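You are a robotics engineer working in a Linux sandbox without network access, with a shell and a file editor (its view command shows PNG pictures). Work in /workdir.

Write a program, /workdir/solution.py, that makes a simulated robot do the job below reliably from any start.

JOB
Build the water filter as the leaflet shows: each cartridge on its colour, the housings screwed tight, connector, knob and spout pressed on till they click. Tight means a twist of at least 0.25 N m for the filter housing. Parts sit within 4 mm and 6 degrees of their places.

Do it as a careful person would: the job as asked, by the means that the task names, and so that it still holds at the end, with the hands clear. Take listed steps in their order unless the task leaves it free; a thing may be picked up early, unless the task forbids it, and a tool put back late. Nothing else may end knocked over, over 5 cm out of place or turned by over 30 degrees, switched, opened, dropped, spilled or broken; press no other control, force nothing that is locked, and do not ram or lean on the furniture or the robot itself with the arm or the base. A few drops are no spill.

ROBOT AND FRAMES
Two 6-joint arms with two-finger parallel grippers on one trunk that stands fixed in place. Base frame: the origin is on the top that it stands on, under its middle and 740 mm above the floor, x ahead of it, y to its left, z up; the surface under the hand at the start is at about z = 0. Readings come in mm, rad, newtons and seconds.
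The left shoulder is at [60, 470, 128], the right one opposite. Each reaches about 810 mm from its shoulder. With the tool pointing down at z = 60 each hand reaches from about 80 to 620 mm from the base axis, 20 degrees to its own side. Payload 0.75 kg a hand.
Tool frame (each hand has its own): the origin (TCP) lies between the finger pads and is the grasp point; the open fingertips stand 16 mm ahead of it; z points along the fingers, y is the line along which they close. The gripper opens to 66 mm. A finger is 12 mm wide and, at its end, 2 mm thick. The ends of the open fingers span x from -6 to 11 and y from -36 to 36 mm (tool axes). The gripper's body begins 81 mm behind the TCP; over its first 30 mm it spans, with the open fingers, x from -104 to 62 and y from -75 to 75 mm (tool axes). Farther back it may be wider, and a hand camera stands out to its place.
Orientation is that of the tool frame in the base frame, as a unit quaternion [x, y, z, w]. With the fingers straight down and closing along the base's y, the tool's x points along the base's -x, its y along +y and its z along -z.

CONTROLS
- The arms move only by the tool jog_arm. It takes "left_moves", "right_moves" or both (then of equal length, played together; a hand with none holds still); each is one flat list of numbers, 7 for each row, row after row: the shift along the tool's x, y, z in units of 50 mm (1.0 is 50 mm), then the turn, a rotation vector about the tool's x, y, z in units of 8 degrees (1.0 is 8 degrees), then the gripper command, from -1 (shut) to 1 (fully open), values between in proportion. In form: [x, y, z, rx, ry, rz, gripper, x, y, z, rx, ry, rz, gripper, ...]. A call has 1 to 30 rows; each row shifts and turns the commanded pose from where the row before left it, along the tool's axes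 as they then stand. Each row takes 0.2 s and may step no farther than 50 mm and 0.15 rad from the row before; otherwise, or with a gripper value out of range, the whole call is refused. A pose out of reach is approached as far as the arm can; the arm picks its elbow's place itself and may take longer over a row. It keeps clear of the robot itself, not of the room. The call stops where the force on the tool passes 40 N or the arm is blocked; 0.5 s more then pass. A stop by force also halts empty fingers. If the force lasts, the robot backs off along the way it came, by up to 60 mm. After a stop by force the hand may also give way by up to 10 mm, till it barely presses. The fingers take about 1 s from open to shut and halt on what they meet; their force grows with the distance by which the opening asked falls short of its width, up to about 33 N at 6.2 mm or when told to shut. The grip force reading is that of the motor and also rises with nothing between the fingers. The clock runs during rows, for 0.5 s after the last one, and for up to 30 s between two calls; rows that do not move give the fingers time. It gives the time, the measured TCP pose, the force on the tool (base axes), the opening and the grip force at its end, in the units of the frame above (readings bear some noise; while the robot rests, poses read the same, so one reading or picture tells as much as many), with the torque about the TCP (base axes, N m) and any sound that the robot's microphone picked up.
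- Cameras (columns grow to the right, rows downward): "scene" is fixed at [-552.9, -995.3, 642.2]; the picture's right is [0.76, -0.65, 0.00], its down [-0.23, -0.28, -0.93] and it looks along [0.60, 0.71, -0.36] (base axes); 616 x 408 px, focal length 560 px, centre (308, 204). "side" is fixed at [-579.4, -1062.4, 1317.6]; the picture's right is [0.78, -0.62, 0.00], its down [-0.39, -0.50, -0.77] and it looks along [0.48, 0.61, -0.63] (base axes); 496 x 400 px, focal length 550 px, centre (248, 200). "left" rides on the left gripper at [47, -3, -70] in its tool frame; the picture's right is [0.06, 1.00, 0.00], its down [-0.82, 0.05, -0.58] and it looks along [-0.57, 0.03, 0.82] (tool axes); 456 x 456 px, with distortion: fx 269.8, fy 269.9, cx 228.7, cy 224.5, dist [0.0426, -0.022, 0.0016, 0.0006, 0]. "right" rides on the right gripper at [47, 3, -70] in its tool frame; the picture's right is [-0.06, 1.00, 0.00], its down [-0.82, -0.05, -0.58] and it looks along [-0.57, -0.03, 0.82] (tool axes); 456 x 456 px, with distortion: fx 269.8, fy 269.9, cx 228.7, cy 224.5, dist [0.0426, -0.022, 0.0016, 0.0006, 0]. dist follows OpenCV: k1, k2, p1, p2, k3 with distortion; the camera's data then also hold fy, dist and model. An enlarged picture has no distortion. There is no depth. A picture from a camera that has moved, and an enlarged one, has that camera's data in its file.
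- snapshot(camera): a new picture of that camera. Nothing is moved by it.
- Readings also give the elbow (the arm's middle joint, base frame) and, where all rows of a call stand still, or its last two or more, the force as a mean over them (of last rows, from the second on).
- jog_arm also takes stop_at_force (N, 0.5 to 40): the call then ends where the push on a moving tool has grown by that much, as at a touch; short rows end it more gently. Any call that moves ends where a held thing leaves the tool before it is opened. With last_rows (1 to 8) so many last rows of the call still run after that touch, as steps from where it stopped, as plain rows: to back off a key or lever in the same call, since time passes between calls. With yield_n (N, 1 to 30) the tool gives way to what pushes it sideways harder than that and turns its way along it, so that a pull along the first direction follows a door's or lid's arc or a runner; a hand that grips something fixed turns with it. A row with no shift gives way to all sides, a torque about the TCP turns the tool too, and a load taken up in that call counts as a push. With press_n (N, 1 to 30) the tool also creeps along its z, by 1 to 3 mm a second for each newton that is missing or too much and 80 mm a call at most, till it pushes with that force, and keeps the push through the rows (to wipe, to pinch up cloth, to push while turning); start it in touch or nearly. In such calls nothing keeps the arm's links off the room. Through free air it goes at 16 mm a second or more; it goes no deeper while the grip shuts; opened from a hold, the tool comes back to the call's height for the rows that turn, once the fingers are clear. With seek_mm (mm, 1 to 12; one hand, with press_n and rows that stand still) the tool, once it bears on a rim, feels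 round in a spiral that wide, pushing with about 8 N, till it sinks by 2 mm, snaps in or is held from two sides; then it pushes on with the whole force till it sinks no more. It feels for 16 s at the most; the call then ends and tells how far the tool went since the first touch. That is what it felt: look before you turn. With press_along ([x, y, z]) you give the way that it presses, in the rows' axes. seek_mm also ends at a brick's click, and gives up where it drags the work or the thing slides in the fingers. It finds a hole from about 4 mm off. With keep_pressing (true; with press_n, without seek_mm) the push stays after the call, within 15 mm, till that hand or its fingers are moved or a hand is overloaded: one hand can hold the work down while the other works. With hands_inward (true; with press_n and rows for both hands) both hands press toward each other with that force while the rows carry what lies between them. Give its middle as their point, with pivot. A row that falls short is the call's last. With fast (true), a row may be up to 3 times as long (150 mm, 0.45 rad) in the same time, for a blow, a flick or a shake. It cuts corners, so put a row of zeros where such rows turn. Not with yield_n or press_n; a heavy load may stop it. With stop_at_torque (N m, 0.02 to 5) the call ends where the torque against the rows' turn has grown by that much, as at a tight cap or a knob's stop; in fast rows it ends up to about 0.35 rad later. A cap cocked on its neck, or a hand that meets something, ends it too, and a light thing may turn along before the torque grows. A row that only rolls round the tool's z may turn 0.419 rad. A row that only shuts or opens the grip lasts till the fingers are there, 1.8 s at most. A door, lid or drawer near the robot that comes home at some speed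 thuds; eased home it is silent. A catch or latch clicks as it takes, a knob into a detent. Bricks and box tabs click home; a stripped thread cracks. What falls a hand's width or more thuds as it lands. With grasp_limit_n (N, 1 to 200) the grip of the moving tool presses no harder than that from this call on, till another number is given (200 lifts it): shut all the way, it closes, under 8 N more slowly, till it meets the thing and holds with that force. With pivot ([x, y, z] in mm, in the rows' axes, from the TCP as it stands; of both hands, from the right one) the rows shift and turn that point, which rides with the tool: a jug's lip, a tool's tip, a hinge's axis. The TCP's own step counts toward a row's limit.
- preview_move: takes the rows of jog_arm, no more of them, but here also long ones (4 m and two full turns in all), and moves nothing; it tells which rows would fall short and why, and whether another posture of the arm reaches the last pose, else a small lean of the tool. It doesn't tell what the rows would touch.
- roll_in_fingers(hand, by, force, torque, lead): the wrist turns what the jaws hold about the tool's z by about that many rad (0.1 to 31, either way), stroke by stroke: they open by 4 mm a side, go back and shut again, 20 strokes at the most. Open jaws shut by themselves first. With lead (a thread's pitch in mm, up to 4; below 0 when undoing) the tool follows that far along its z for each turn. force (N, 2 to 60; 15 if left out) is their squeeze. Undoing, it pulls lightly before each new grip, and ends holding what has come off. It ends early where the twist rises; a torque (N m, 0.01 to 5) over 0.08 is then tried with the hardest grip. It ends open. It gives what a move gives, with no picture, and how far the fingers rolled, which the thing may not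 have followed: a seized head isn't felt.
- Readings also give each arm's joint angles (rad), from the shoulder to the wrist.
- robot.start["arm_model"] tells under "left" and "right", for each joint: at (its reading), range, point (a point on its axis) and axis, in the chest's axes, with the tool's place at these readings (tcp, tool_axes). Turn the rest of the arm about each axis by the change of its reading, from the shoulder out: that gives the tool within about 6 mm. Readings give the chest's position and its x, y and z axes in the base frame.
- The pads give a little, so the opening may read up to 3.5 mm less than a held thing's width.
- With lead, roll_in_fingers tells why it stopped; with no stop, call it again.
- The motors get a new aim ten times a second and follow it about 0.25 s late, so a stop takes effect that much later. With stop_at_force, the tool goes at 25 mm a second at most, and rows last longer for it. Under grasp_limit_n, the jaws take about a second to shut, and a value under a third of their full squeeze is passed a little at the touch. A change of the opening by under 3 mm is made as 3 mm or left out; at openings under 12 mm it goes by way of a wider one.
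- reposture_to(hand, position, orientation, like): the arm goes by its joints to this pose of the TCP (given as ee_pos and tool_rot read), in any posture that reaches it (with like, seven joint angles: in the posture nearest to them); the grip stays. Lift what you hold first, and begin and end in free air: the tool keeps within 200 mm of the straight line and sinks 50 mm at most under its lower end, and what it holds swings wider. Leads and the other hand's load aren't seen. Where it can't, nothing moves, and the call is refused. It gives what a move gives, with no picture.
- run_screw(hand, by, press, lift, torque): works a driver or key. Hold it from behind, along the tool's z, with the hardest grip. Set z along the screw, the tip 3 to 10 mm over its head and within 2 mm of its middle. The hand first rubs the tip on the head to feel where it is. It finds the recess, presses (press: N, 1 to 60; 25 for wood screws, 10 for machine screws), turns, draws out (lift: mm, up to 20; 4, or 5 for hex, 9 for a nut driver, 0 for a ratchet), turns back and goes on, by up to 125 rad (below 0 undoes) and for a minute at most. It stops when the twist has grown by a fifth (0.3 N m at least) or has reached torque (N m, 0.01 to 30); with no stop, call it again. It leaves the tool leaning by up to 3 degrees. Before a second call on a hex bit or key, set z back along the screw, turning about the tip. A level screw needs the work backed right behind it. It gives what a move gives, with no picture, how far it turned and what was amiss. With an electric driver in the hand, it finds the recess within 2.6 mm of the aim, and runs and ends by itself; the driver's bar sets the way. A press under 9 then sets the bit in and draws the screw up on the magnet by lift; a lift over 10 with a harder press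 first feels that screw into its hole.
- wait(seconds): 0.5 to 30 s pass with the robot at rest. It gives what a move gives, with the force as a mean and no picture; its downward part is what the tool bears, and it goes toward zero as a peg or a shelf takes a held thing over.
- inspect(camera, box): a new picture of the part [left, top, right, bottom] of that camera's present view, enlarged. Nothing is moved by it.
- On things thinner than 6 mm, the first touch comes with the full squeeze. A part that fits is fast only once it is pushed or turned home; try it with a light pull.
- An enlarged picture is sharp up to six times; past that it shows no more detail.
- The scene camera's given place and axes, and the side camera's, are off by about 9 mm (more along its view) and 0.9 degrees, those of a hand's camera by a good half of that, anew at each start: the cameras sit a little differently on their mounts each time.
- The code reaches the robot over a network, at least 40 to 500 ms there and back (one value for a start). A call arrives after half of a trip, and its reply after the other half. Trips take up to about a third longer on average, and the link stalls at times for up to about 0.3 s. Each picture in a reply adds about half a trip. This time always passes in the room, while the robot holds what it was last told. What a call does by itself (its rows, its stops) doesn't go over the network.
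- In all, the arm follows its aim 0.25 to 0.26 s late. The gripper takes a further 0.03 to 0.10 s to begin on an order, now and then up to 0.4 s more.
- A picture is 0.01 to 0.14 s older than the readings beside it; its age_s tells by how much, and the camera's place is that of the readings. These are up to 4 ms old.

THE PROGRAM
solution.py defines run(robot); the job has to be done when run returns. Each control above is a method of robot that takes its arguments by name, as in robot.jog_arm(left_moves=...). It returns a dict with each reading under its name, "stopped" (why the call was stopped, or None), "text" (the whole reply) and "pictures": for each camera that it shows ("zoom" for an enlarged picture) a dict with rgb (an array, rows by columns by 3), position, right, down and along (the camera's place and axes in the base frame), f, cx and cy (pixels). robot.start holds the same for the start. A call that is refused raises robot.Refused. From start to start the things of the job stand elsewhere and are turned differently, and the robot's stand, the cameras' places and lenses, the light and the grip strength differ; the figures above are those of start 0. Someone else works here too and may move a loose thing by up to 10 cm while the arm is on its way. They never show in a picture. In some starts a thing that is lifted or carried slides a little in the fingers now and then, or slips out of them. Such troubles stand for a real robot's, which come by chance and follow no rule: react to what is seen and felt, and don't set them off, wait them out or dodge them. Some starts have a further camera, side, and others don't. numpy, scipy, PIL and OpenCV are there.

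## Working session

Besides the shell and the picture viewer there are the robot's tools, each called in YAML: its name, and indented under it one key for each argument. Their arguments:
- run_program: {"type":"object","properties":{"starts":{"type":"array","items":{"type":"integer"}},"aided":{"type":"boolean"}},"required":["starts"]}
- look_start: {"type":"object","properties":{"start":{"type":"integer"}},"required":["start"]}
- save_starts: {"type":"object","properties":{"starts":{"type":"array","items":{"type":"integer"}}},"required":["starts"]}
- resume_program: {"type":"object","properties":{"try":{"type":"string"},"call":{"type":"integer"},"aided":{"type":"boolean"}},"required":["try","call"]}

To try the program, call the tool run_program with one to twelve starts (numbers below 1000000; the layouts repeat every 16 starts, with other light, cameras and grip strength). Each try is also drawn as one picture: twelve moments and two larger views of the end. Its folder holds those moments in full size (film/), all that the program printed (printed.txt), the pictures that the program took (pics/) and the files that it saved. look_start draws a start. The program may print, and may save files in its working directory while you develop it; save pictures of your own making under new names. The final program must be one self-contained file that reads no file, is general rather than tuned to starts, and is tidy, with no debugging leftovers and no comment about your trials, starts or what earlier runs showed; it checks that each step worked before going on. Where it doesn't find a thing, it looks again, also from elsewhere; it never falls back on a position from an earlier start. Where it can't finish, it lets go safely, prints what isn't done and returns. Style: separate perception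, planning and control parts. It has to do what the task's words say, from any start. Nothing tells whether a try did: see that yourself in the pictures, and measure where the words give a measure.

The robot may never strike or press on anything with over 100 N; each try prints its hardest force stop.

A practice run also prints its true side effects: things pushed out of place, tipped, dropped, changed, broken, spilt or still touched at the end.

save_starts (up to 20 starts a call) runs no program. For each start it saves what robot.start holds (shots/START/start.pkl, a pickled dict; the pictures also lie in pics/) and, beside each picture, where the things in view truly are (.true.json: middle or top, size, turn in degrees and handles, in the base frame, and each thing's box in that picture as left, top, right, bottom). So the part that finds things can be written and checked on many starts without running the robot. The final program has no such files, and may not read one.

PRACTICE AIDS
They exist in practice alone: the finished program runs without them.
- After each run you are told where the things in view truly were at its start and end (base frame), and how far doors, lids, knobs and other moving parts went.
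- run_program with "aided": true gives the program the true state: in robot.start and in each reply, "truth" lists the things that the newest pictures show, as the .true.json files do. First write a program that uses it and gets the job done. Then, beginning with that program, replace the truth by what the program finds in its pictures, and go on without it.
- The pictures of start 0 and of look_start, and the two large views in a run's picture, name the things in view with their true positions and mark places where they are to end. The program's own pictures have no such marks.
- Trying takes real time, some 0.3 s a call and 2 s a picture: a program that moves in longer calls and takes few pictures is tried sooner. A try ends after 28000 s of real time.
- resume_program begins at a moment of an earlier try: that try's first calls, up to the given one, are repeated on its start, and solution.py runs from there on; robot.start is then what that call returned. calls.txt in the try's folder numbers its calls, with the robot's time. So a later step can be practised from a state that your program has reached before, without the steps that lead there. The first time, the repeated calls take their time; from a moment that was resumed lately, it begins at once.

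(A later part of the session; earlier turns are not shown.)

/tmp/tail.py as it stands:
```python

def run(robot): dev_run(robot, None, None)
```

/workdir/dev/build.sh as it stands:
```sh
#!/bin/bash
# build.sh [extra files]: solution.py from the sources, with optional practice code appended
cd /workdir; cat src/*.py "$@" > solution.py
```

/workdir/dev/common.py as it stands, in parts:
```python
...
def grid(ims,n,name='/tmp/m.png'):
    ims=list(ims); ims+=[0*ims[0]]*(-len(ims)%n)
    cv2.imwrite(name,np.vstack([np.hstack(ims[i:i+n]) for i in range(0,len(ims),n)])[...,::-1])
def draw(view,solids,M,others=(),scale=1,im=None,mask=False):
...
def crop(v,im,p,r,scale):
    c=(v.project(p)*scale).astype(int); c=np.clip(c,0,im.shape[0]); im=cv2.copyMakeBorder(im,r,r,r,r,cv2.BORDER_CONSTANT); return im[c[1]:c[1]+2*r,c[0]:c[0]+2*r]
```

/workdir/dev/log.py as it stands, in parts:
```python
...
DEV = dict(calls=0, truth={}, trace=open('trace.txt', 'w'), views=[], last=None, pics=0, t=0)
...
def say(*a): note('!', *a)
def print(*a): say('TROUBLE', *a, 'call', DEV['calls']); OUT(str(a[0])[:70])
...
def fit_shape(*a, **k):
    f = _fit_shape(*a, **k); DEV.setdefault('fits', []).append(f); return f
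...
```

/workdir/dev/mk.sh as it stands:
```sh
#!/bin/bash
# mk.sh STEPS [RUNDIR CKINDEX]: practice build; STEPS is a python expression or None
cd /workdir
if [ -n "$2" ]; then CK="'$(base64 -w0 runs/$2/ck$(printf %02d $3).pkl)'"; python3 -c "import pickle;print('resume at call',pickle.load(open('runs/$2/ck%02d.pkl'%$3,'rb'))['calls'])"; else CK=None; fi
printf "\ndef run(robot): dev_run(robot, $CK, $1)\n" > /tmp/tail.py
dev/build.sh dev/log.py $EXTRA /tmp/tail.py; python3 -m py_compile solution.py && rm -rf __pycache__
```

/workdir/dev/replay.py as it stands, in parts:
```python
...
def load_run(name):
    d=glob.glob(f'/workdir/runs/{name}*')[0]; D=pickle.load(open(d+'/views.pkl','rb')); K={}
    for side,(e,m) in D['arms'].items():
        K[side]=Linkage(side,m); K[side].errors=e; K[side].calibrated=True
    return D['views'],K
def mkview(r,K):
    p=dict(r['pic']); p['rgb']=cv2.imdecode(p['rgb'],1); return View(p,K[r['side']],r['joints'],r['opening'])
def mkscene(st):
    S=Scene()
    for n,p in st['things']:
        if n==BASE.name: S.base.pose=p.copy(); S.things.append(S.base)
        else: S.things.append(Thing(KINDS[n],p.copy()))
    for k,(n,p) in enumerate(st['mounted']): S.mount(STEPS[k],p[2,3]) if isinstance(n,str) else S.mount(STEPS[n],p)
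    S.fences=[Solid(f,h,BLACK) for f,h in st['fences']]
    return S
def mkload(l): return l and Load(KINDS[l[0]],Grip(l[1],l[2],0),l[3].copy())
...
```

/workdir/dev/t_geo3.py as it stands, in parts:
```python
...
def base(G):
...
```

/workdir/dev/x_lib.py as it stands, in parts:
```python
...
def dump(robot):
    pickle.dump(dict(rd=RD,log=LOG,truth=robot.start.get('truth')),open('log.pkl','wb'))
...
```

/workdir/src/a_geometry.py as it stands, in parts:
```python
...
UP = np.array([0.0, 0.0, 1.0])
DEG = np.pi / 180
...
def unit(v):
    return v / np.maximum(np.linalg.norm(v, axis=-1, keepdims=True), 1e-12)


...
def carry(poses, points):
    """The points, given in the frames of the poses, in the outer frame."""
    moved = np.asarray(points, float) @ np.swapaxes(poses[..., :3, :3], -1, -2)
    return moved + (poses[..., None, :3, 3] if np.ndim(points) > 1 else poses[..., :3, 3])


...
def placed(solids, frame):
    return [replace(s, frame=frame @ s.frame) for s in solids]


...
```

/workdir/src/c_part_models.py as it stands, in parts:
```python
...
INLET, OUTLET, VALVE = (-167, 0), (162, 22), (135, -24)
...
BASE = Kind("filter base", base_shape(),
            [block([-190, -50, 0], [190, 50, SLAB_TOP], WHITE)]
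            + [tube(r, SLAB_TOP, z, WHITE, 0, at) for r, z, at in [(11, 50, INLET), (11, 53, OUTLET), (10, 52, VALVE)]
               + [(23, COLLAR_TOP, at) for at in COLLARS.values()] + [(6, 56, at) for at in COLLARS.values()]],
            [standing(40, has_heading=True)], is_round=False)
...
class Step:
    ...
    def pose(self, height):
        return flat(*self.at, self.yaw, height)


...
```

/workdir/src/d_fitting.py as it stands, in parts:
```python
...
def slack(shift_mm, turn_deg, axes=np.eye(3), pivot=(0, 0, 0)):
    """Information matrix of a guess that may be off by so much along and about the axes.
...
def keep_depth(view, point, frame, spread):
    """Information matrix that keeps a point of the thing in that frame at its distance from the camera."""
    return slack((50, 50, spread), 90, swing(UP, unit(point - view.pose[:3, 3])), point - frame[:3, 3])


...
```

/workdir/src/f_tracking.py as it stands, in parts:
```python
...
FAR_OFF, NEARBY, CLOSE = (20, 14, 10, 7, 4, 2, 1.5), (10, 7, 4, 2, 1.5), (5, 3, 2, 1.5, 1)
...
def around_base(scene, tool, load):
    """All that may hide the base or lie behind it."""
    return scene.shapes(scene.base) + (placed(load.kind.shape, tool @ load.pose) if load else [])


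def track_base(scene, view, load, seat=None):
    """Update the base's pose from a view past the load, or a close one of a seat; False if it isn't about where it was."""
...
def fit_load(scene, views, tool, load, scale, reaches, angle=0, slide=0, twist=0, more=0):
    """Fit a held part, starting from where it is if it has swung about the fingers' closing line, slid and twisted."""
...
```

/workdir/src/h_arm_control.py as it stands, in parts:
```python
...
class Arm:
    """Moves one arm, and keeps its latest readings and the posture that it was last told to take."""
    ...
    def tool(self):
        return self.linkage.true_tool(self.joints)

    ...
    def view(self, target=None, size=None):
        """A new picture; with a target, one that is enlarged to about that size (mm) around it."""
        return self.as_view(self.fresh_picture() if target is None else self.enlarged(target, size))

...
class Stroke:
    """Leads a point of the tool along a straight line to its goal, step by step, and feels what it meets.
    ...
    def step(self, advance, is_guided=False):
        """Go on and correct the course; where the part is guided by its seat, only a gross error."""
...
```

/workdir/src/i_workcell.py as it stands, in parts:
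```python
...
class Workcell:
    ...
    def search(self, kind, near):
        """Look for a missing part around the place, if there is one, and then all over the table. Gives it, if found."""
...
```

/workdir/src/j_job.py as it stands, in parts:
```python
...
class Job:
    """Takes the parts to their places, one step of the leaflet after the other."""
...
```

```bash
cd /workdir/dev; cat > t25.py <<'E'
exec(open('replay.py').read().split("if __name__")[0])
name={'c':'hose connector','k':'flow knob','s':'filter spout'}[sys.argv[1]]; at={'c':INLET,'k':VALVE,'s':OUTLET}[sys.argv[1]]
import re
ims=[]
for run in sys.argv[2:]:
    R,K=load_run(run); T=open(glob.glob(f'/workdir/runs/{run}*')[0]+'/trace.txt',errors='ignore').read()
    for n,r in enumerate(R):
        for nm,st,a,b in r.get('uses',[]):
            if nm=='track_base' and a and a[0]==name and b is not None:
                v=mkview(r,K); S=mkscene(st); l=mkload(a); ok=track_base(S,v,l,b)
                own=[s for s in BASE.shape if np.hypot(*(s.frame[:2,3]-at))<1]; rest=[s for s in S.base.kind.shape if s not in own]
                B=S.base.pose; others=around_base(S,v.tool,l)+placed(rest,B); mouth=carry(B,(*at,50))
                res=[]
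                for dep in (0.2,2):
                    prior=slack(1.5,0.02,pivot=mouth-B[:3,3])+keep_depth(v,mouth,B,dep)
                    f=fit_shape([v],own,B,prior,others,(4,2,1.5,1))
                    d=carry(f.pose,(*at,50))-mouth; across=unit(v.tool[:3,1]*[1,1,0])
                    res.append('%.2f/%d along %5.2f across %5.2f z %5.2f'%(f.score,f.count,d@np.cross(across,UP),d@across,d[2]))
                m=re.search(r'track_base #%d .*?! +enter (\w+) left (\S+)'%n,T,re.S)
                print(run[-2:],n,ok,' | '.join(res),m.groups())
                if os.environ.get('N') and str(n) in os.environ['N'].split(): ims.append(cv2.resize(crop(v,draw(v,own,f.pose,others,scale=2),mouth,150,2),(456,456)))
if ims: grid(ims,3)
E
N="107 118 96 104 100 93" python3 t25.py c $(cd ../runs; ls -d 047*)
```

```text
48 106 True 0.76/73 along -0.34 across -0.04 z -0.16 | 0.76/73 along -0.31 across -0.03 z -0.26 ('True', '-0.6')
49 86 True 0.75/101 along  0.01 across  0.04 z  0.02 | 0.75/101 along  0.03 across  0.03 z  0.00 ('False', '13.9')
49 87 True 0.87/100 along  0.00 across  0.05 z -0.01 | 0.88/100 along  0.06 across  0.03 z -0.03 ('True', '-0.1')
51 98 True 0.73/49 along  0.06 across -0.14 z -0.03 | 0.73/49 along  0.10 across -0.13 z  0.06 ('True', '-0.3')
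52 99 True 1.00/99 along -0.01 across  0.00 z -0.04 | 1.00/78 along  0.35 across  0.02 z -0.26 ('False', '11.2')
52 100 True 1.00/99 along -0.01 across -0.02 z -0.04 | 0.99/74 along  0.43 across -0.00 z -0.34 ('False', '11.6')
52 101 True 1.00/99 along -0.02 across  0.02 z -0.06 | 1.00/73 along  0.50 across  0.06 z -0.40 ('False', '13.0')
52 102 True 1.00/99 along -0.01 across  0.02 z -0.04 | 1.00/76 along  0.39 across  0.04 z -0.28 ('False', '13.1')
52 103 True 1.00/99 along -0.00 across -0.00 z -0.03 | 1.00/77 along  0.37 across  0.00 z -0.28 ('False', '0.6')
52 104 True 0.95/99 along  0.16 across  0.27 z  0.20 | 1.00/72 along  0.99 across  0.29 z -0.43 ('False', '11.2')
52 105 True 0.94/98 along  0.14 across  0.23 z  0.16 | 1.00/72 along  1.01 across  0.29 z -0.59 ('False', '12.0')
52 110 True 1.00/96 along  0.02 across -0.01 z  0.01 | 0.99/73 along  0.55 across  0.00 z -0.24 ('False', '11.9')
52 111 True 1.00/97 along  0.01 across -0.05 z -0.02 | 1.00/76 along  0.47 across -0.01 z -0.19 ('False', '11.7')
52 112 True 0.99/89 along  0.01 across -0.08 z -0.02 | 1.00/77 along  0.41 across -0.04 z -0.18 ('False', '13.4')
52 113 True 1.00/99 along  0.02 across -0.03 z -0.00 | 1.00/79 along  0.47 across -0.03 z -0.18 ('False', '13.3')
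52 114 True 1.00/99 along  0.01 across -0.04 z  0.00 | 1.00/77 along  0.52 across -0.03 z -0.19 ('True', '-0.2')
53 92 True 0.88/93 along -0.00 across -0.01 z -0.03 | 0.91/69 along  0.49 across  0.06 z -0.30 ('True', '-1.8')
54 100 True 0.97/98 along -0.01 across  0.04 z -0.05 | 1.00/73 along  0.50 across  0.07 z -0.28 ('True', '0.9')
55 96 True 0.88/86 along -0.18 across  0.13 z -0.11 | 0.88/86 along -0.23 across  0.13 z -0.05 ('False', '13.3')
55 97 True 0.88/84 along -0.15 across  0.11 z -0.09 | 0.89/84 along -0.22 across  0.11 z  0.00 ('False', '14.0')
55 98 True 0.91/89 along -0.11 across  0.06 z -0.07 | 0.90/89 along -0.16 across  0.06 z  0.02 ('False', '12.1')
55 99 True 0.92/86 along -0.08 across  0.05 z -0.05 | 0.91/86 along -0.18 across  0.05 z  0.08 ('False', '13.2')
55 100 True 0.97/88 along -0.08 across  0.08 z -0.06 | 0.94/88 along -0.17 across  0.07 z  0.05 ('False', '1.3')
55 101 False 0.12/88 along  0.48 across  0.61 z  0.47 | 0.12/88 along  0.37 across  0.68 z  0.46 ('False', '14.1')
55 102 False 0.14/89 along  0.48 across  0.39 z  0.33 | 0.14/89 along  0.47 across  0.38 z  0.38 ('False', '15.2')
55 107 True 0.86/22 along  1.23 across  1.11 z  0.34 | 0.86/22 along  1.25 across  1.12 z  0.32 ('False', '6.3')
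55 108 True 0.88/24 along  1.35 across  0.85 z  0.34 | 0.83/24 along  1.36 across  0.85 z  0.28 ('False', '12.5')
55 109 True 0.62/72 along -0.44 across -0.00 z -0.15 | 0.62/72 along -0.39 across  0.01 z -0.30 ('False', '11.7')
55 110 True 0.95/20 along  1.34 across  0.83 z  0.31 | 0.95/19 along  1.34 across  0.85 z  0.27 ('False', '-1.7')
55 111 False 0.00/18 along  0.03 across -0.03 z  0.00 | 0.00/18 along  0.03 across -0.03 z  0.00 ('False', '10.6')
55 112 False 0.11/48 along -0.34 across  0.77 z -0.04 | 0.10/48 along -0.34 across  0.78 z  0.00 ('False', '10.7')
55 113 False 0.05/44 along -0.57 across -0.47 z -0.18 | 0.08/44 along -0.52 across -0.48 z -0.18 ('False', '-4.7')
55 122 True 0.78/71 along -0.21 across -0.03 z -0.09 | 0.78/71 along -0.24 across -0.03 z -0.02 ('False', '13.5')
55 123 True 0.75/71 along -0.17 across -0.03 z -0.07 | 0.75/71 along -0.22 across -0.05 z  0.09 ('False', '14.8')
55 124 True 0.75/74 along -0.15 across  0.01 z -0.05 | 0.74/74 along -0.20 across  0.01 z  0.09 ('True', '1.0')
56 93 True 0.98/98 along  0.03 across -0.00 z -0.02 | 1.00/72 along  0.72 across -0.02 z -0.50 ('True', '-1.3')
57 113 True 0.86/85 along -0.04 across  0.11 z -0.09 | 0.90/72 along  0.42 across  0.04 z -0.29 ('True', '-0.4')
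61 107 True 1.00/84 along -0.01 across -0.01 z -0.03 | 0.99/80 along  0.32 across -0.03 z -0.10 ('False', '12.5')
61 108 True 0.96/101 along -0.02 across -0.05 z -0.04 | 0.96/101 along -0.20 across -0.08 z  0.03 ('False', '14.1')
61 109 True 0.96/84 along -0.01 across -0.09 z -0.04 | 1.00/80 along  0.33 across -0.06 z -0.10 ('False', '12.1')
61 110 True 0.98/100 along -0.03 across -0.07 z -0.07 | 0.98/84 along  0.25 across -0.06 z -0.04 ('False', '14.1')
61 111 True 0.94/86 along  0.01 across -0.15 z -0.00 | 0.96/83 along  0.31 across -0.14 z -0.08 ('False', '1.3')
61 112 True 0.94/99 along  0.00 across -0.01 z -0.02 | 0.97/78 along  0.72 across  0.00 z -0.18 ('False', '13.6')
61 113 True 0.94/101 along  0.00 across  0.03 z -0.02 | 0.99/78 along  0.65 across  0.05 z -0.13 ('False', '14.0')
61 118 True 0.99/98 along -0.04 across -0.06 z -0.07 | 1.00/73 along  0.59 across -0.05 z -0.32 ('False', '11.8')
61 119 True 0.99/99 along -0.02 across -0.01 z -0.05 | 0.99/74 along  0.55 across  0.01 z -0.33 ('False', '13.2')
61 120 True 0.98/87 along -0.03 across -0.08 z -0.09 | 0.99/74 along  0.61 across -0.06 z -0.37 ('False', '12.8')
61 121 True 0.97/98 along -0.03 across -0.04 z -0.08 | 1.00/73 along  0.56 across -0.04 z -0.33 ('False', '13.4')
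61 122 True 0.97/91 along -0.04 across -0.13 z -0.10 | 1.00/74 along  0.48 across -0.14 z -0.31 ('True', '0.2')
62 95 True 0.90/99 along  0.01 across  0.03 z -0.01 | 0.91/79 along  0.38 across  0.01 z -0.19 ('True', '0.4')
63 102 True 0.95/96 along -0.02 across -0.02 z -0.03 | 0.95/78 along  0.39 across -0.06 z -0.20 ('True', '0.1')
```

```bash
cd /workdir; cat > /tmp/extra1.py <<'E'

_enter0 = Job.enter
def enter_spy(self, step, stroke):
    plain = Stroke.step
    def spy(s, advance, is_guided=False):
        plain(s, advance, is_guided)
        arm, scene = self.arm, self.scene
        B = scene.base.pose; mouth = carry(B, (*step.at, 50))
        v = arm.view(mouth, 110)
        own = [x for x in BASE.shape if np.hypot(*(x.frame[:2, 3] - step.at)) < 1]; rest = [x for x in scene.base.kind.shape if x not in own]
        others = around_base(scene, v.tool, arm.load) + placed(rest, B)
        f = fit_shape([v], own, B, slack(2, 0.02, pivot=mouth - B[:3, 3]) + keep_depth(v, mouth, B, 0.2), others, (7, 4, 2, 1.5, 1))
        d = carry(f.pose, (*step.at, 50)) - mouth; across = unit(v.tool[:3, 1] * [1, 1, 0]); al = np.cross(across, UP)
        g = fit_load(scene, [v], v.tool, arm.load, 0.5, CLOSE); tip = g.pose[:3, 3]; e = tip - (v.tool @ arm.load.pose)[:3, 3]; o = tip - mouth - d
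        say('    spy #%d seat %.2f moved al %.2f ac %.2f z %.2f | load %.2f moved al %.2f ac %.2f | tip-seat al %.2f ac %.2f z %.2f | f al %.1f ac %.1f q %s' % (
            v.number, f.score, d @ al, d @ across, d[2], g.score, e @ al, e @ across, o @ al, o @ across, o[2], arm.force @ al, arm.force @ across, np.array2string(arm.joints / DEG, precision=2)))
    Stroke.step = spy
    try: r = _enter0(self, step, stroke)
    finally: Stroke.step = plain
    DEV['n'] = DEV.get('n', 0) + 1
    if DEV['n'] >= 5: raise ValueError('enough')
    return r
Job.enter = enter_spy
E
EXTRA=/tmp/extra1.py dev/mk.sh "[10]" 047_start61 10
```

```text
resume at call 913
```

resume_program:
  try: "047_start61"
  call: 913
  aided: true

```text
start 61: the program ran to its end; ended at 1349 s after 271 calls; force stops 0; side effects: none; picture: runs/048_start61/film.png
truly, at the start (base frame, mm): filter base middle [278.0, -20.0, 29.0], turned -87.0 degrees; sealing ring middle [159.0, 254.0, 17.0], turned -96.0 degrees; sediment cartridge middle [397.0, 448.0, 48.0], turned -103.0 degrees; sealing ring middle [248.0, 244.0, 17.0], turned -96.0 degrees; carbon cartridge middle [246.0, 420.0, 48.0], turned -170.0 degrees; sealing ring middle [338.0, 234.0, 17.0], turned -96.0 degrees; mineral cartridge middle [167.0, 376.0, 48.0], turned 95.0 degrees; filter housing middle [468.0, -291.0, 28.0], turned -134.0 degrees; filter housing middle [105.0, -306.0, 28.0], turned 20.0 degrees; filter housing middle [116.0, -138.0, 28.0], turned 179.0 degrees; hose connector middle [380.0, -94.0, 10.0], turned -149.0 degrees; flow knob middle [232.0, -443.0, 11.0], turned 103.0 degrees; filter spout middle [327.0, -325.0, 85.0], turned -19.0 degrees; ribbed board middle [248.0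, 244.0, 7.0], turned -96.0 degrees; spout holder middle [295.0, -299.0, 13.0], turned -79.0 degrees; filter leaflet middle [559.0, 42.0, 133.0], turned -91.0 degrees
truly, at the end (base frame, mm): filter base middle [276.0, -23.0, 29.0], turned -87.0 degrees; sealing ring middle [275.0, -3.0, 37.0], turned -84.0 degrees; sediment cartridge middle [271.0, 82.0, 82.0], turned -175.0 degrees; sealing ring middle [278.0, -87.0, 37.0], turned 72.0 degrees; carbon cartridge middle [275.0, -3.0, 82.0], turned 73.0 degrees; sealing ring middle [270.0, 82.0, 37.0], turned 106.0 degrees; mineral cartridge middle [279.0, -87.0, 82.0], turned -96.0 degrees; filter housing middle [275.0, -3.0, 90.0], turned 132.0 degrees; filter housing middle [271.0, 82.0, 90.0], turned 177.0 degrees; filter housing middle [279.0, -87.0, 90.0], turned -50.0 degrees; hose connector middle [323.0, 402.0, 9.0], turned 60.0 degrees; flow knob middle [258.0, -159.0, 51.0], turned -75.0 degrees; filter spout middle [327.0, -325.0, 85.0], turned -19.0 degrees; blue cross handle middle [215.0, -655.0, 14.0], turned -30.0 degrees; valve shroud middle [320.0, -645.0, 14.0], turned -90.0 degrees; red cross handle middle [215.0, -555.0, 14.0], turned -70.0 degrees
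 w
    r = fn(self, *a, **k)
  File "solution.py", line 2366, in insert
    if self.enter(step, stroke):
       ~~~~~~~~~~^^^^^^^^^^^^^^
  File "solution.py", line 2706, in enter_spy
    if DEV['n'] >= 5: raise ValueError('enough')
                      ^^^^^^^^^^^^^^^^^^^^^^^^^^
ValueError: enough
```

```bash
cd /workdir; grep -a "spy\|enter" runs/048_start61/trace.txt | grep -av File | cut -c1-220
```

```text
  > enter 987
!     spy #7 seat 0.98 moved al -0.04 ac -0.08 z -0.04 | load 0.70 moved al 0.44 ac 0.02 | tip-seat al 1.58 ac 0.82 z 7.92 | f al -1.3 ac 1.1 q [-31.98  26.   101.76 -54.18  88.43 137.25]
!     spy #8 seat 0.99 moved al -0.12 ac 0.05 z -0.40 | load 0.75 moved al 0.75 ac -0.01 | tip-seat al 2.04 ac 0.70 z 4.49 | f al -0.3 ac 0.2 q [-32.    26.46 101.86 -54.17  88.22 137.62]
!     spy #9 seat 0.94 moved al -0.03 ac 0.09 z -0.04 | load 0.73 moved al 0.54 ac -0.00 | tip-seat al 1.27 ac 1.73 z 2.91 | f al -0.5 ac 0.8 q [-32.03  26.53 101.85 -54.15  87.73 137.6 ]
!     spy #10 seat 0.92 moved al -0.00 ac -0.15 z 0.04 | load 0.71 moved al -1.73 ac -0.04 | tip-seat al -0.84 ac 1.36 z 1.85 | f al -0.7 ac 1.7 q [-32.01  26.57 102.   -54.14  87.63 137.76]
!     spy #11 seat 0.76 moved al 0.01 ac -0.02 z 0.05 | load 0.72 moved al -0.12 ac -0.02 | tip-seat al 1.03 ac 0.93 z 0.29 | f al -0.5 ac 0.5 q [-32.02  26.65 102.18 -54.16  87.47 137.97]
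!     spy #12 seat 0.71 moved al 0.01 ac -0.06 z 0.06 | load 0.75 moved al 0.53 ac 0.02 | tip-seat al 1.67 ac 0.39 z -0.30 | f al -1.9 ac -0.2 q [-31.93  26.67 102.48 -54.34  87.29 138.36]
!     spy #13 seat 0.70 moved al -0.00 ac 0.04 z -0.01 | load 0.76 moved al -2.27 ac -0.10 | tip-seat al -1.30 ac 0.36 z -1.02 | f al -0.3 ac -3.4 q [-31.86  26.81 102.4  -54.35  87.38 138.42]
!     spy #14 seat 0.88 moved al -0.04 ac -0.02 z -0.09 | load 0.77 moved al -2.07 ac -0.09 | tip-seat al -1.08 ac 0.41 z -0.89 | f al -0.2 ac -6.9 q [-31.8   26.95 102.4  -54.53  87.52 138.39]
!     spy #15 seat 0.80 moved al 0.00 ac 0.06 z 0.07 | load 0.72 moved al -1.40 ac -0.08 | tip-seat al -0.27 ac 0.43 z -0.93 | f al -1.4 ac -8.3 q [-31.7   27.05 102.44 -54.73  87.61 138.45]
!     spy #16 seat 0.65 moved al -0.15 ac -0.08 z -0.72 | load 0.73 moved al -0.15 ac -0.10 | tip-seat al -0.37 ac 0.45 z -1.26 | f al -2.0 ac -7.5 q [-31.47  27.21 102.53 -54.85  87.5  138.76]
!   enter False left 12.2 push 15 call 1007
  > enter 1019
!     spy #18 seat 0.96 moved al 0.01 ac -0.15 z 0.06 | load 0.73 moved al 0.63 ac 0.00 | tip-seat al 3.06 ac 0.48 z 6.96 | f al -0.1 ac -0.7 q [-32.27  25.86 101.85 -53.8   88.07 137.03]
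!     spy #19 seat 0.96 moved al 0.00 ac -0.26 z 0.05 | load 0.75 moved al 0.56 ac 0.04 | tip-seat al 2.80 ac 0.95 z 4.99 | f al 0.2 ac -1.2 q [-32.28  26.11 101.88 -53.87  87.92 137.23]
!     spy #20 seat 0.90 moved al 0.00 ac -0.28 z 0.06 | load 0.80 moved al 0.73 ac 0.04 | tip-seat al 3.55 ac 0.63 z 2.70 | f al 1.9 ac -4.1 q [-32.34  26.48 101.94 -53.94  87.82 137.18]
!     spy #21 seat 0.91 moved al -0.01 ac -0.18 z 0.01 | load 0.75 moved al 0.52 ac 0.08 | tip-seat al 3.30 ac 0.84 z 2.62 | f al 1.4 ac -3.7 q [-32.35  26.54 101.86 -53.91  87.88 137.26]
!     spy #22 seat 0.91 moved al -0.03 ac -0.11 z -0.04 | load 0.67 moved al -1.15 ac -0.03 | tip-seat al 1.63 ac 0.77 z 1.82 | f al 1.8 ac -5.5 q [-32.33  26.6  101.91 -53.94  87.77 137.26]
!     spy #23 seat 0.82 moved al -0.03 ac -0.32 z -0.05 | load 0.69 moved al 0.07 ac 0.03 | tip-seat al 2.55 ac 1.70 z 1.36 | f al 2.5 ac -5.2 q [-32.36  26.79 101.67 -53.95  87.78 137.2 ]
!     spy #24 seat 0.73 moved al 0.02 ac -0.19 z 0.07 | load 0.71 moved al 0.23 ac 0.04 | tip-seat al 2.64 ac 1.75 z 0.19 | f al 2.4 ac -6.5 q [-32.4   27.06 101.52 -53.91  87.88 137.29]
!     spy #25 seat 0.72 moved al 0.00 ac -0.22 z 0.02 | load 0.69 moved al 1.17 ac 0.05 | tip-seat al 3.61 ac 2.13 z 0.31 | f al 1.3 ac -4.0 q [-32.37  27.08 101.55 -54.04  87.82 137.57]
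!     spy #26 seat 0.71 moved al 0.01 ac -0.13 z 0.04 | load 0.71 moved al 0.17 ac -0.01 | tip-seat al 2.80 ac 2.85 z 0.13 | f al 2.2 ac -7.4 q [-32.34  27.23 101.46 -54.24  87.82 137.55]
!     spy #27 seat 0.71 moved al -0.01 ac -0.32 z -0.04 | load 0.73 moved al 0.44 ac 0.03 | tip-seat al 3.06 ac 3.24 z 0.18 | f al 0.6 ac -6.0 q [-32.3   27.29 101.53 -54.48  87.8  137.75]
!     spy #28 seat 0.82 moved al -0.03 ac -0.37 z -0.09 | load 0.74 moved al 0.13 ac -0.02 | tip-seat al 2.81 ac 3.45 z 0.17 | f al -1.4 ac -4.9 q [-32.3   27.36 101.46 -54.52  87.86 137.99]
!     spy #29 seat 0.85 moved al -0.04 ac -0.33 z -0.07 | load 0.72 moved al 0.15 ac -0.03 | tip-seat al 3.09 ac 4.09 z 0.31 | f al -0.8 ac -6.0 q [-32.22  27.43 101.48 -54.77  87.84 138.09]
!   enter False left 14.3 push 16 call 1043
  > enter 1055
!     spy #31 seat 1.00 moved al -0.04 ac -0.09 z -0.13 | load 0.74 moved al 0.65 ac 0.05 | tip-seat al 0.56 ac 0.60 z 7.47 | f al -0.0 ac 0.5 q [-31.93  25.68 102.04 -53.86  87.92 137.46]
!     spy #32 seat 0.84 moved al 0.01 ac -0.40 z 0.00 | load 0.67 moved al -0.88 ac 0.02 | tip-seat al -0.67 ac -0.42 z 2.35 | f al 3.1 ac -4.7 q [-31.85  26.67 101.9  -53.87  88.2  137.53]
!     spy #33 seat 0.77 moved al 0.00 ac -0.01 z 0.02 | load 0.69 moved al 0.20 ac 0.00 | tip-seat al -0.29 ac 0.47 z 2.30 | f al 2.8 ac -5.7 q [-31.87  26.95 101.49 -53.89  88.43 137.3 ]
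!     spy #34 seat 0.74 moved al 0.02 ac -0.26 z 0.04 | load 0.68 moved al -0.13 ac 0.04 | tip-seat al -2.11 ac 1.38 z 1.72 | f al 0.8 ac -0.8 q [-31.67  26.99 101.39 -53.83  88.24 137.43]
!     spy #35 seat 0.76 moved al -0.01 ac -0.31 z -0.05 | load 0.72 moved al -0.34 ac 0.04 | tip-seat al -2.30 ac 1.44 z 1.65 | f al -0.7 ac -1.1 q [-31.67  27.   101.37 -53.83  88.25 137.43]
!     spy #36 seat 0.77 moved al -0.01 ac -0.30 z -0.06 | load 0.69 moved al -0.10 ac 0.04 | tip-seat al -2.33 ac 1.73 z 1.47 | f al -0.8 ac 0.9 q [-31.67  26.98 101.41 -53.87  88.11 137.52]
!     spy #37 seat 0.95 moved al -0.02 ac -0.24 z -0.09 | load 0.77 moved al 0.77 ac 0.05 | tip-seat al -1.57 ac 1.89 z 1.15 | f al -2.5 ac 2.7 q [-31.66  26.95 101.46 -53.85  87.96 137.46]
!     spy #38 seat 0.71 moved al 0.01 ac -0.14 z 0.05 | load 0.78 moved al 0.81 ac 0.03 | tip-seat al -1.30 ac 1.26 z 0.55 | f al -2.5 ac 3.6 q [-31.69  26.99 101.57 -53.86  87.93 137.4 ]
!     spy #39 seat 0.91 moved al -0.03 ac -0.21 z -0.07 | load 0.76 moved al 0.81 ac 0.02 | tip-seat al -0.78 ac 1.91 z -0.01 | f al -1.7 ac 2.4 q [-31.82  26.99 101.59 -53.86  87.64 137.57]
!     spy #40 seat 0.79 moved al -0.03 ac -0.18 z -0.06 | load 0.78 moved al -0.10 ac 0.02 | tip-seat al -1.11 ac 0.76 z -1.31 | f al -1.7 ac 2.6 q [-31.77  26.94 102.03 -53.91  87.45 138.06]
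!     spy #41 seat 0.80 moved al -0.02 ac -0.19 z -0.08 | load 0.74 moved al -0.01 ac 0.08 | tip-seat al -0.97 ac 0.94 z -1.49 | f al -1.7 ac 0.9 q [-31.79  26.97 102.03 -53.91  87.42 138.08]
!     spy #42 seat 0.77 moved al -0.03 ac -0.14 z -0.11 | load 0.71 moved al -0.07 ac 0.04 | tip-seat al -1.01 ac 0.88 z -1.51 | f al -1.5 ac -0.7 q [-31.79  27.02 101.98 -53.89  87.47 138.17]
!     spy #43 seat 0.81 moved al -0.02 ac -0.19 z -0.06 | load 0.73 moved al -0.05 ac 0.07 | tip-seat al -0.95 ac 0.86 z -1.52 | f al -1.4 ac -3.3 q [-31.75  26.95 102.12 -53.98  87.36 138.21]
!     spy #44 seat 0.82 moved al -0.04 ac -0.15 z -0.11 | load 0.77 moved al -0.03 ac 0.00 | tip-seat al -0.90 ac 0.79 z -1.59 | f al 0.3 ac -6.5 q [-31.74  27.02 102.09 -54.02  87.44 138.23]
!     spy #45 seat 0.72 moved al -0.04 ac -0.01 z -0.10 | load 0.75 moved al 0.00 ac -0.02 | tip-seat al -0.89 ac 0.74 z -1.59 | f al -0.5 ac -8.5 q [-31.69  27.08 102.09 -54.12  87.49 138.17]
!     spy #46 seat 0.75 moved al -0.02 ac -0.32 z -0.12 | load 0.73 moved al 0.02 ac -0.02 | tip-seat al -1.03 ac 0.72 z -1.88 | f al -1.2 ac -12.2 q [-31.6   27.3  102.1  -54.47  87.68 138.23]
!   enter False left 12.3 push 18 call 1087
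  > enter 1100
!     spy #48 seat 0.99 moved al 0.04 ac 0.09 z 0.19 | load 0.72 moved al 0.45 ac 0.08 | tip-seat al -0.94 ac 1.27 z 6.36 | f al -0.6 ac -0.9 q [-31.71  26.3  101.45 -53.91  88.4  136.89]
!     spy #49 seat 0.99 moved al -0.01 ac -0.20 z 0.04 | load 0.72 moved al 0.56 ac 0.07 | tip-seat al -0.12 ac 2.64 z 4.57 | f al -0.5 ac 0.3 q [-31.88  26.48 101.48 -54.11  87.94 136.87]
!     spy #50 seat 0.87 moved al -0.04 ac -0.11 z -0.09 | load 0.74 moved al 0.41 ac 0.12 | tip-seat al 1.15 ac 3.11 z 2.94 | f al -0.6 ac 0.3 q [-32.07  26.63 101.61 -54.21  87.7  137.1 ]
!     spy #51 seat 0.89 moved al -0.00 ac -0.06 z 0.05 | load 0.72 moved al 0.83 ac 0.13 | tip-seat al 1.97 ac 2.26 z 0.53 | f al -0.3 ac 0.7 q [-32.03  26.82 101.95 -54.26  87.42 137.71]
!     spy #52 seat 0.90 moved al 0.00 ac 0.03 z 0.09 | load 0.75 moved al 0.67 ac 0.13 | tip-seat al 1.99 ac 2.47 z 0.37 | f al -0.1 ac -1.3 q [-32.07  26.83 101.97 -54.32  87.33 137.62]
!     spy #53 seat 0.71 moved al 0.01 ac -0.09 z 0.06 | load 0.74 moved al 1.01 ac 0.05 | tip-seat al 2.48 ac 2.71 z 0.24 | f al -1.7 ac -0.7 q [-32.06  26.97 101.88 -54.47  87.44 137.77]
!     spy #54 seat 0.86 moved al -0.03 ac -0.05 z -0.05 | load 0.70 moved al 0.23 ac 0.08 | tip-seat al 1.97 ac 3.20 z 0.32 | f al -1.2 ac -2.8 q [-32.    27.07 101.92 -54.78  87.46 137.87]
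!     spy #55 seat 0.81 moved al -0.02 ac 0.31 z -0.05 | load 0.75 moved al 0.53 ac 0.06 | tip-seat al 2.57 ac 3.94 z 0.36 | f al -0.8 ac -5.0 q [-31.96  27.08 102.08 -55.16  87.26 138.06]
!     spy #56 seat 0.79 moved al -0.02 ac 0.04 z 0.00 | load 0.72 moved al 0.36 ac 0.10 | tip-seat al 2.47 ac 4.25 z 0.37 | f al -2.1 ac -5.7 q [-31.87  27.2  102.1  -55.4   87.41 138.37]
!   enter False left 14.5 push 17 call 1118
  > enter 1131
!     spy #58 seat 0.81 moved al -0.03 ac 0.10 z -0.08 | load 0.75 moved al 0.58 ac 0.03 | tip-seat al 1.55 ac 1.27 z 7.63 | f al -2.1 ac 0.6 q [-32.    25.93 101.8  -54.08  88.18 137.18]
!     spy #59 seat 0.97 moved al -0.03 ac -0.02 z -0.09 | load 0.71 moved al 0.44 ac 0.06 | tip-seat al 1.59 ac 0.73 z 4.61 | f al 0.4 ac 0.6 q [-32.02  26.17 102.07 -54.11  87.87 137.58]
!     spy #60 seat 0.94 moved al -0.04 ac 0.08 z -0.13 | load 0.80 moved al 0.68 ac 0.11 | tip-seat al 1.15 ac -0.55 z 3.58 | f al 0.0 ac 0.6 q [-31.81  26.15 102.41 -54.08  87.77 137.99]
!     spy #61 seat 0.98 moved al -0.12 ac 0.00 z -0.47 | load 0.80 moved al 0.62 ac 0.08 | tip-seat al 1.40 ac -0.92 z 2.55 | f al -0.4 ac -0.4 q [-31.82  26.23 102.53 -54.09  87.65 138.15]
!     spy #62 seat 0.94 moved al -0.08 ac 0.08 z -0.29 | load 0.74 moved al -1.93 ac -0.02 | tip-seat al -1.75 ac -1.12 z 1.12 | f al -0.1 ac -1.2 q [-31.78  26.35 102.54 -54.06  87.62 138.1 ]
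!     spy #63 seat 0.92 moved al -0.02 ac -0.02 z -0.11 | load 0.73 moved al 0.17 ac -0.02 | tip-seat al 0.46 ac -1.14 z 0.40 | f al 0.1 ac -0.8 q [-31.77  26.47 102.58 -54.    87.52 138.08]
!     spy #64 seat 0.80 moved al -0.02 ac 0.11 z -0.03 | load 0.78 moved al -1.11 ac -0.01 | tip-seat al -0.83 ac -1.05 z -1.07 | f al 2.3 ac -5.4 q [-31.77  26.78 102.44 -54.05  87.51 138.2 ]
!     spy #65 seat 0.74 moved al -0.05 ac 0.17 z -0.20 | load 0.77 moved al -0.00 ac 0.05 | tip-seat al 0.04 ac 0.07 z -1.37 | f al 2.1 ac -5.4 q [-31.81  27.04 102.06 -54.02  87.69 138.01]
!     spy #66 seat 0.77 moved al -0.03 ac 0.06 z -0.11 | load 0.71 moved al 0.10 ac 0.01 | tip-seat al 0.16 ac 0.26 z -1.79 | f al 0.4 ac -6.8 q [-31.81  27.01 102.13 -54.07  87.53 138.12]
!     spy #67 seat 0.79 moved al -0.03 ac 0.10 z -0.11 | load 0.74 moved al 0.05 ac 0.00 | tip-seat al 0.12 ac 0.24 z -1.76 | f al -2.3 ac -5.2 q [-31.83  27.07 102.06 -54.06  87.61 137.93]
!     spy #68 seat 0.78 moved al -0.02 ac 0.19 z -0.08 | load 0.75 moved al -0.16 ac 0.04 | tip-seat al -0.18 ac 0.29 z -1.84 | f al -4.3 ac -1.4 q [-31.79  27.   102.21 -54.17  87.43 137.97]
!     spy #69 seat 0.77 moved al -0.03 ac 0.15 z -0.04 | load 0.75 moved al 0.13 ac -0.08 | tip-seat al 0.24 ac 0.17 z -1.64 | f al -5.3 ac -2.3 q [-31.74  27.02 102.28 -54.3   87.41 138.01]
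!     spy #70 seat 0.75 moved al -0.04 ac 0.10 z -0.11 | load 0.74 moved al 0.03 ac -0.09 | tip-seat al 0.14 ac 0.17 z -1.78 | f al -5.0 ac -5.7 q [-31.68  26.78 102.64 -54.47  87.03 138.08]
!   enter False left 12.5 push 15 call 1157
    if self.enter(step, stroke):
```

```bash
cd /workdir/dev; cat t_stiff.py; grep -l "seek_mm" *.py ../runs/*/solution.py | head; grep -n "seek_mm" *.py | head
```

```text
exec(open('x_lib.py').read())
def jacobian(side,q):
    M=fk(side,q); J=[]
    for i in range(6):
        d=np.zeros(6); d[i]=1e-5; N=fk(side,q+d); J.append(np.r_[(N[:3,3]-M[:3,3])/1e3,logr(N[:3,:3]@M[:3,:3].T)]/1e-5)
    return np.array(J).T
RD=sum([pickle.load(open(f'../runs/{r}/log.pkl','rb'))['rd'] for r in('018_start3','019_start3')],[])
for side in('left','right'):
    D=[d for d in RD if d['side']==side]
    dq=np.array([ik(side,d['cmd'])-ik(side,d['pose']) for d in D]); tau=np.array([-jacobian(side,d['q']).T@np.r_[d['f'],d['tq']] for d in D])
    for j in range(6):
        A=np.c_[dq[:,j],np.ones(len(dq))]; x=np.linalg.lstsq(A,tau[:,j],rcond=None)[0]
        print(side,j,'K,b',x,'res',np.std(tau[:,j]-A@x).round(3),'tau sd',tau[:,j].std().round(3),'dq sd deg',np.degrees(dq[:,j].std()).round(2), 'pct',np.degrees(np.percentile(dq[:,j],[10,50,90])))
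for d in pickle.load(open('../runs/020_start3/log.pkl','rb'))['rd']:
    side='left'; print(np.degrees(ik(side,d['cmd'])-ik(side,d['pose'])),-jacobian(side,d['q']).T@np.r_[d['f'],d['tq']],d['f'],d['tq'],np.degrees(logr(d['pose'][:3,:3]@d['cmd'][:3,:3].T)))
print()
for d in [d for d in RD if d['side']=='left'][-14:]:
    side='left'; print(np.degrees(ik(side,d['cmd'])-ik(side,d['pose'])),-jacobian(side,d['q']).T@np.r_[d['f'],d['tq']],d['f'],d['tq'])
e15.py
../runs/025_start3/solution.py
e15.py:17:    r=R.play(R.rows([R.cmd]*8),press_n=16,seek_mm=5); tell(R,'seek'); print({k:v for k,v in r.items() if k not in('truth','text','pictures') and not k.startswith(('left','right','chest'))}); where(robot,'filter spout',[280,-116]); zoom_at(robot,R,(R.pose@[0,0,110,1])[:3],100)
```

```bash
cd /workdir; head -c 1500 runs/048_start61/calls.txt; echo; tail -5 runs/048_start61/calls.txt | cut -c1-400
```

```text
1 0.1 s snapshot
2 0.3 s snapshot
3 0.4 s snapshot
4 0.6 s snapshot
5 4.5 s jog_arm
6 5.3 s reposture_to
7 11.2 s jog_arm
8 12.0 s reposture_to
9 14.4 s jog_arm
10 14.5 s snapshot
11 16.2 s jog_arm
12 16.3 s snapshot
13 18.8 s jog_arm
14 18.9 s snapshot
15 22.1 s jog_arm
16 22.2 s snapshot
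17 23.9 s jog_arm
18 24.0 s snapshot
19 29.3 s jog_arm
20 31.7 s jog_arm
21 31.8 s snapshot
22 33.5 s jog_arm
23 33.6 s snapshot
24 36.0 s jog_arm
25 36.1 s snapshot
26 39.4 s jog_arm
27 39.5 s snapshot
28 41.2 s jog_arm
29 41.3 s snapshot
30 52.0 s jog_arm
31 52.1 s snapshot
32 54.0 s jog_arm
33 54.1 s snapshot
34 57.0 s jog_arm
35 57.1 s snapshot
36 60.1 s jog_arm
37 60.2 s snapshot
38 65.2 s jog_arm
39 65.3 s snapshot
40 70.6 s jog_arm
41 70.7 s snapshot
42 73.5 s jog_arm
43 73.6 s snapshot
44 77.2 s jog_arm
45 77.3 s snapshot
46 81.4 s jog_arm
47 86.1 s jog_arm
48 86.2 s snapshot
49 88.8 s jog_arm
50 88.9 s snapshot
51 92.0 s jog_arm
52 92.1 s snapshot
53 96.8 s jog_arm
54 96.9 s snapshot
55 103.8 s jog_arm
56 103.9 s snapshot
57 106.9 s jog_arm
58 107.0 s snapshot
59 109.0 s jog_arm
60 109.1 s snapshot
61 111.7 s jog_arm
62 111.8 s snapshot
63 145.8 s jog_arm
64 150.5 s jog_arm
65 150.6 s snapshot
66 154.3 s jog_arm
67 154.4 s snapshot
68 156.8 s jog_arm
69 156.8 s snapshot
70 159.2 s jog_arm
71 159.3 s snapshot
72 161.2 s jog_arm
73 161.3 s snapshot
74 163.5 s jog_arm
75 163.6 s snapshot
76 169.0 s jog_arm
77 173.7 s jog_arm
78 173.8 s snapshot
79 176.1 s jog_arm
80 176.2 s snapshot
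8
1180 1343.1 s jog_arm
1181 1343.9 s jog_arm
1182 1344.7 s jog_arm
1183 1345.5 s jog_arm
1184 1348.5 s jog_arm
```

```bash
cd /workdir; (cd dev; python3 t_stiff.py 2>&1 | head -12); cat > /tmp/extra2.py <<'E'

_play = Arm.play
DEV['tq'] = []
def play(self, postures, **options):
    try: _play(self, postures, **options)
    finally:
        DEV['tq'].append((self.side, DEV['calls'], self.aim.copy(), self.joints.copy(), np.r_[DEV['last'][self.side + '_wrist_force'], DEV['last'][self.side + '_wrist_torque']], self.aim_is_known))
        pickle.dump(DEV['tq'], open('tq.pkl', 'wb'))
Arm.play = play
_enter0 = Job.enter
def enter_n(self, step, stroke):
    r = _enter0(self, step, stroke)
    DEV['n'] = DEV.get('n', 0) + 1
    if DEV['n'] >= 5: raise ValueError('enough')
    return r
Job.enter = enter_n
E
EXTRA=/tmp/extra2.py dev/mk.sh "[10]" 047_start61 10
```

```text
left 0 K,b [53.51   0.049] res 0.427 tau sd 0.533 dq sd deg 0.34 pct [-0.277 -0.06   0.361]
left 1 K,b [146.891   0.302] res 0.761 tau sd 1.378 dq sd deg 0.45 pct [-0.047  0.329  0.769]
left 2 K,b [64.362  0.397] res 0.825 tau sd 0.893 dq sd deg 0.3 pct [0.201 0.504 0.728]
left 3 K,b [-1.778  0.04 ] res 0.244 tau sd 0.245 dq sd deg 0.63 pct [-1.417 -0.264  0.115]
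left 4 K,b [15.303 -0.062] res 0.386 tau sd 0.396 dq sd deg 0.34 pct [-0.702 -0.256  0.191]
left 5 K,b [-0.46  -0.029] res 0.07 tau sd 0.071 dq sd deg 0.61 pct [-0.515  0.04   0.676]
right 0 K,b [63.581 -0.109] res 0.279 tau sd 0.42 dq sd deg 0.28 pct [-0.2    0.051  0.336]
right 1 K,b [102.474   0.336] res 0.789 tau sd 1.138 dq sd deg 0.46 pct [-0.41   0.539  0.759]
right 2 K,b [71.481  0.525] res 0.683 tau sd 0.909 dq sd deg 0.48 pct [-0.25   0.266  0.595]
right 3 K,b [ 4.649 -0.043] res 0.13 tau sd 0.132 dq sd deg 0.27 pct [0.094 0.315 0.655]
right 4 K,b [6.666 0.032] res 0.509 tau sd 0.511 dq sd deg 0.35 pct [-0.394 -0.042  0.369]
right 5 K,b [1.367 0.003] res 0.034 tau sd 0.035 dq sd deg 0.24 pct [-0.334 -0.03   0.236]
resume at call 913
```

resume_program:
  try: "047_start61"
  call: 913
  aided: true

```text
start 61: the program ran to its end; ended at 1348 s after 225 calls; force stops 0; side effects: none; picture: runs/049_start61/film.png
truly, at the start (base frame, mm): filter base middle [278.0, -20.0, 29.0], turned -87.0 degrees; sealing ring middle [159.0, 254.0, 17.0], turned -96.0 degrees; sediment cartridge middle [397.0, 448.0, 48.0], turned -103.0 degrees; sealing ring middle [248.0, 244.0, 17.0], turned -96.0 degrees; carbon cartridge middle [246.0, 420.0, 48.0], turned -170.0 degrees; sealing ring middle [338.0, 234.0, 17.0], turned -96.0 degrees; mineral cartridge middle [167.0, 376.0, 48.0], turned 95.0 degrees; filter housing middle [468.0, -291.0, 28.0], turned -134.0 degrees; filter housing middle [105.0, -306.0, 28.0], turned 20.0 degrees; filter housing middle [116.0, -138.0, 28.0], turned 179.0 degrees; hose connector middle [380.0, -94.0, 10.0], turned -149.0 degrees; flow knob middle [232.0, -443.0, 11.0], turned 103.0 degrees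; filter spout middle [327.0, -325.0, 85.0], turned -19.0 degrees; ribbed board middle [248.0, 244.0, 7.0], turned -96.0 degrees; spout holder middle [295.0, -299.0, 13.0], turned -79.0 degrees; filter leaflet middle [559.0, 42.0, 133.0], turned -91.0 degrees
truly, at the end (base frame, mm): filter base middle [275.0, -22.0, 29.0], turned -87.0 degrees; sealing ring middle [274.0, -3.0, 37.0], turned -84.0 degrees; sediment cartridge middle [269.0, 82.0, 82.0], turned -175.0 degrees; sealing ring middle [278.0, -87.0, 37.0], turned 72.0 degrees; carbon cartridge middle [274.0, -3.0, 82.0], turned 73.0 degrees; sealing ring middle [269.0, 82.0, 37.0], turned 107.0 degrees; mineral cartridge middle [278.0, -86.0, 82.0], turned -95.0 degrees; filter housing middle [274.0, -2.0, 90.0], turned 133.0 degrees; filter housing middle [269.0, 83.0, 90.0], turned 177.0 degrees; filter housing middle [278.0, -87.0, 90.0], turned -50.0 degrees; hose connector middle [322.0, 402.0, 9.0], turned 60.0 degrees; flow knob middle [258.0, -158.0, 51.0], turned -74.0 degrees; filter spout middle [327.0, -325.0, 85.0], turned -19.0 degrees; blue cross handle middle [215.0, -655.0, 14.0], turned -30.0 degrees; valve shroud middle [320.0, -645.0, 14.0], turned -90.0 degrees; red cross handle middle [215.0, -555.0, 14.0], turned -70.0 degrees
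in w
    r = fn(self, *a, **k)
  File "solution.py", line 2366, in insert
    if self.enter(step, stroke):
       ~~~~~~~~~~^^^^^^^^^^^^^^
  File "solution.py", line 2699, in enter_n
    if DEV['n'] >= 5: raise ValueError('enough')
                      ^^^^^^^^^^^^^^^^^^^^^^^^^^
ValueError: enough
```

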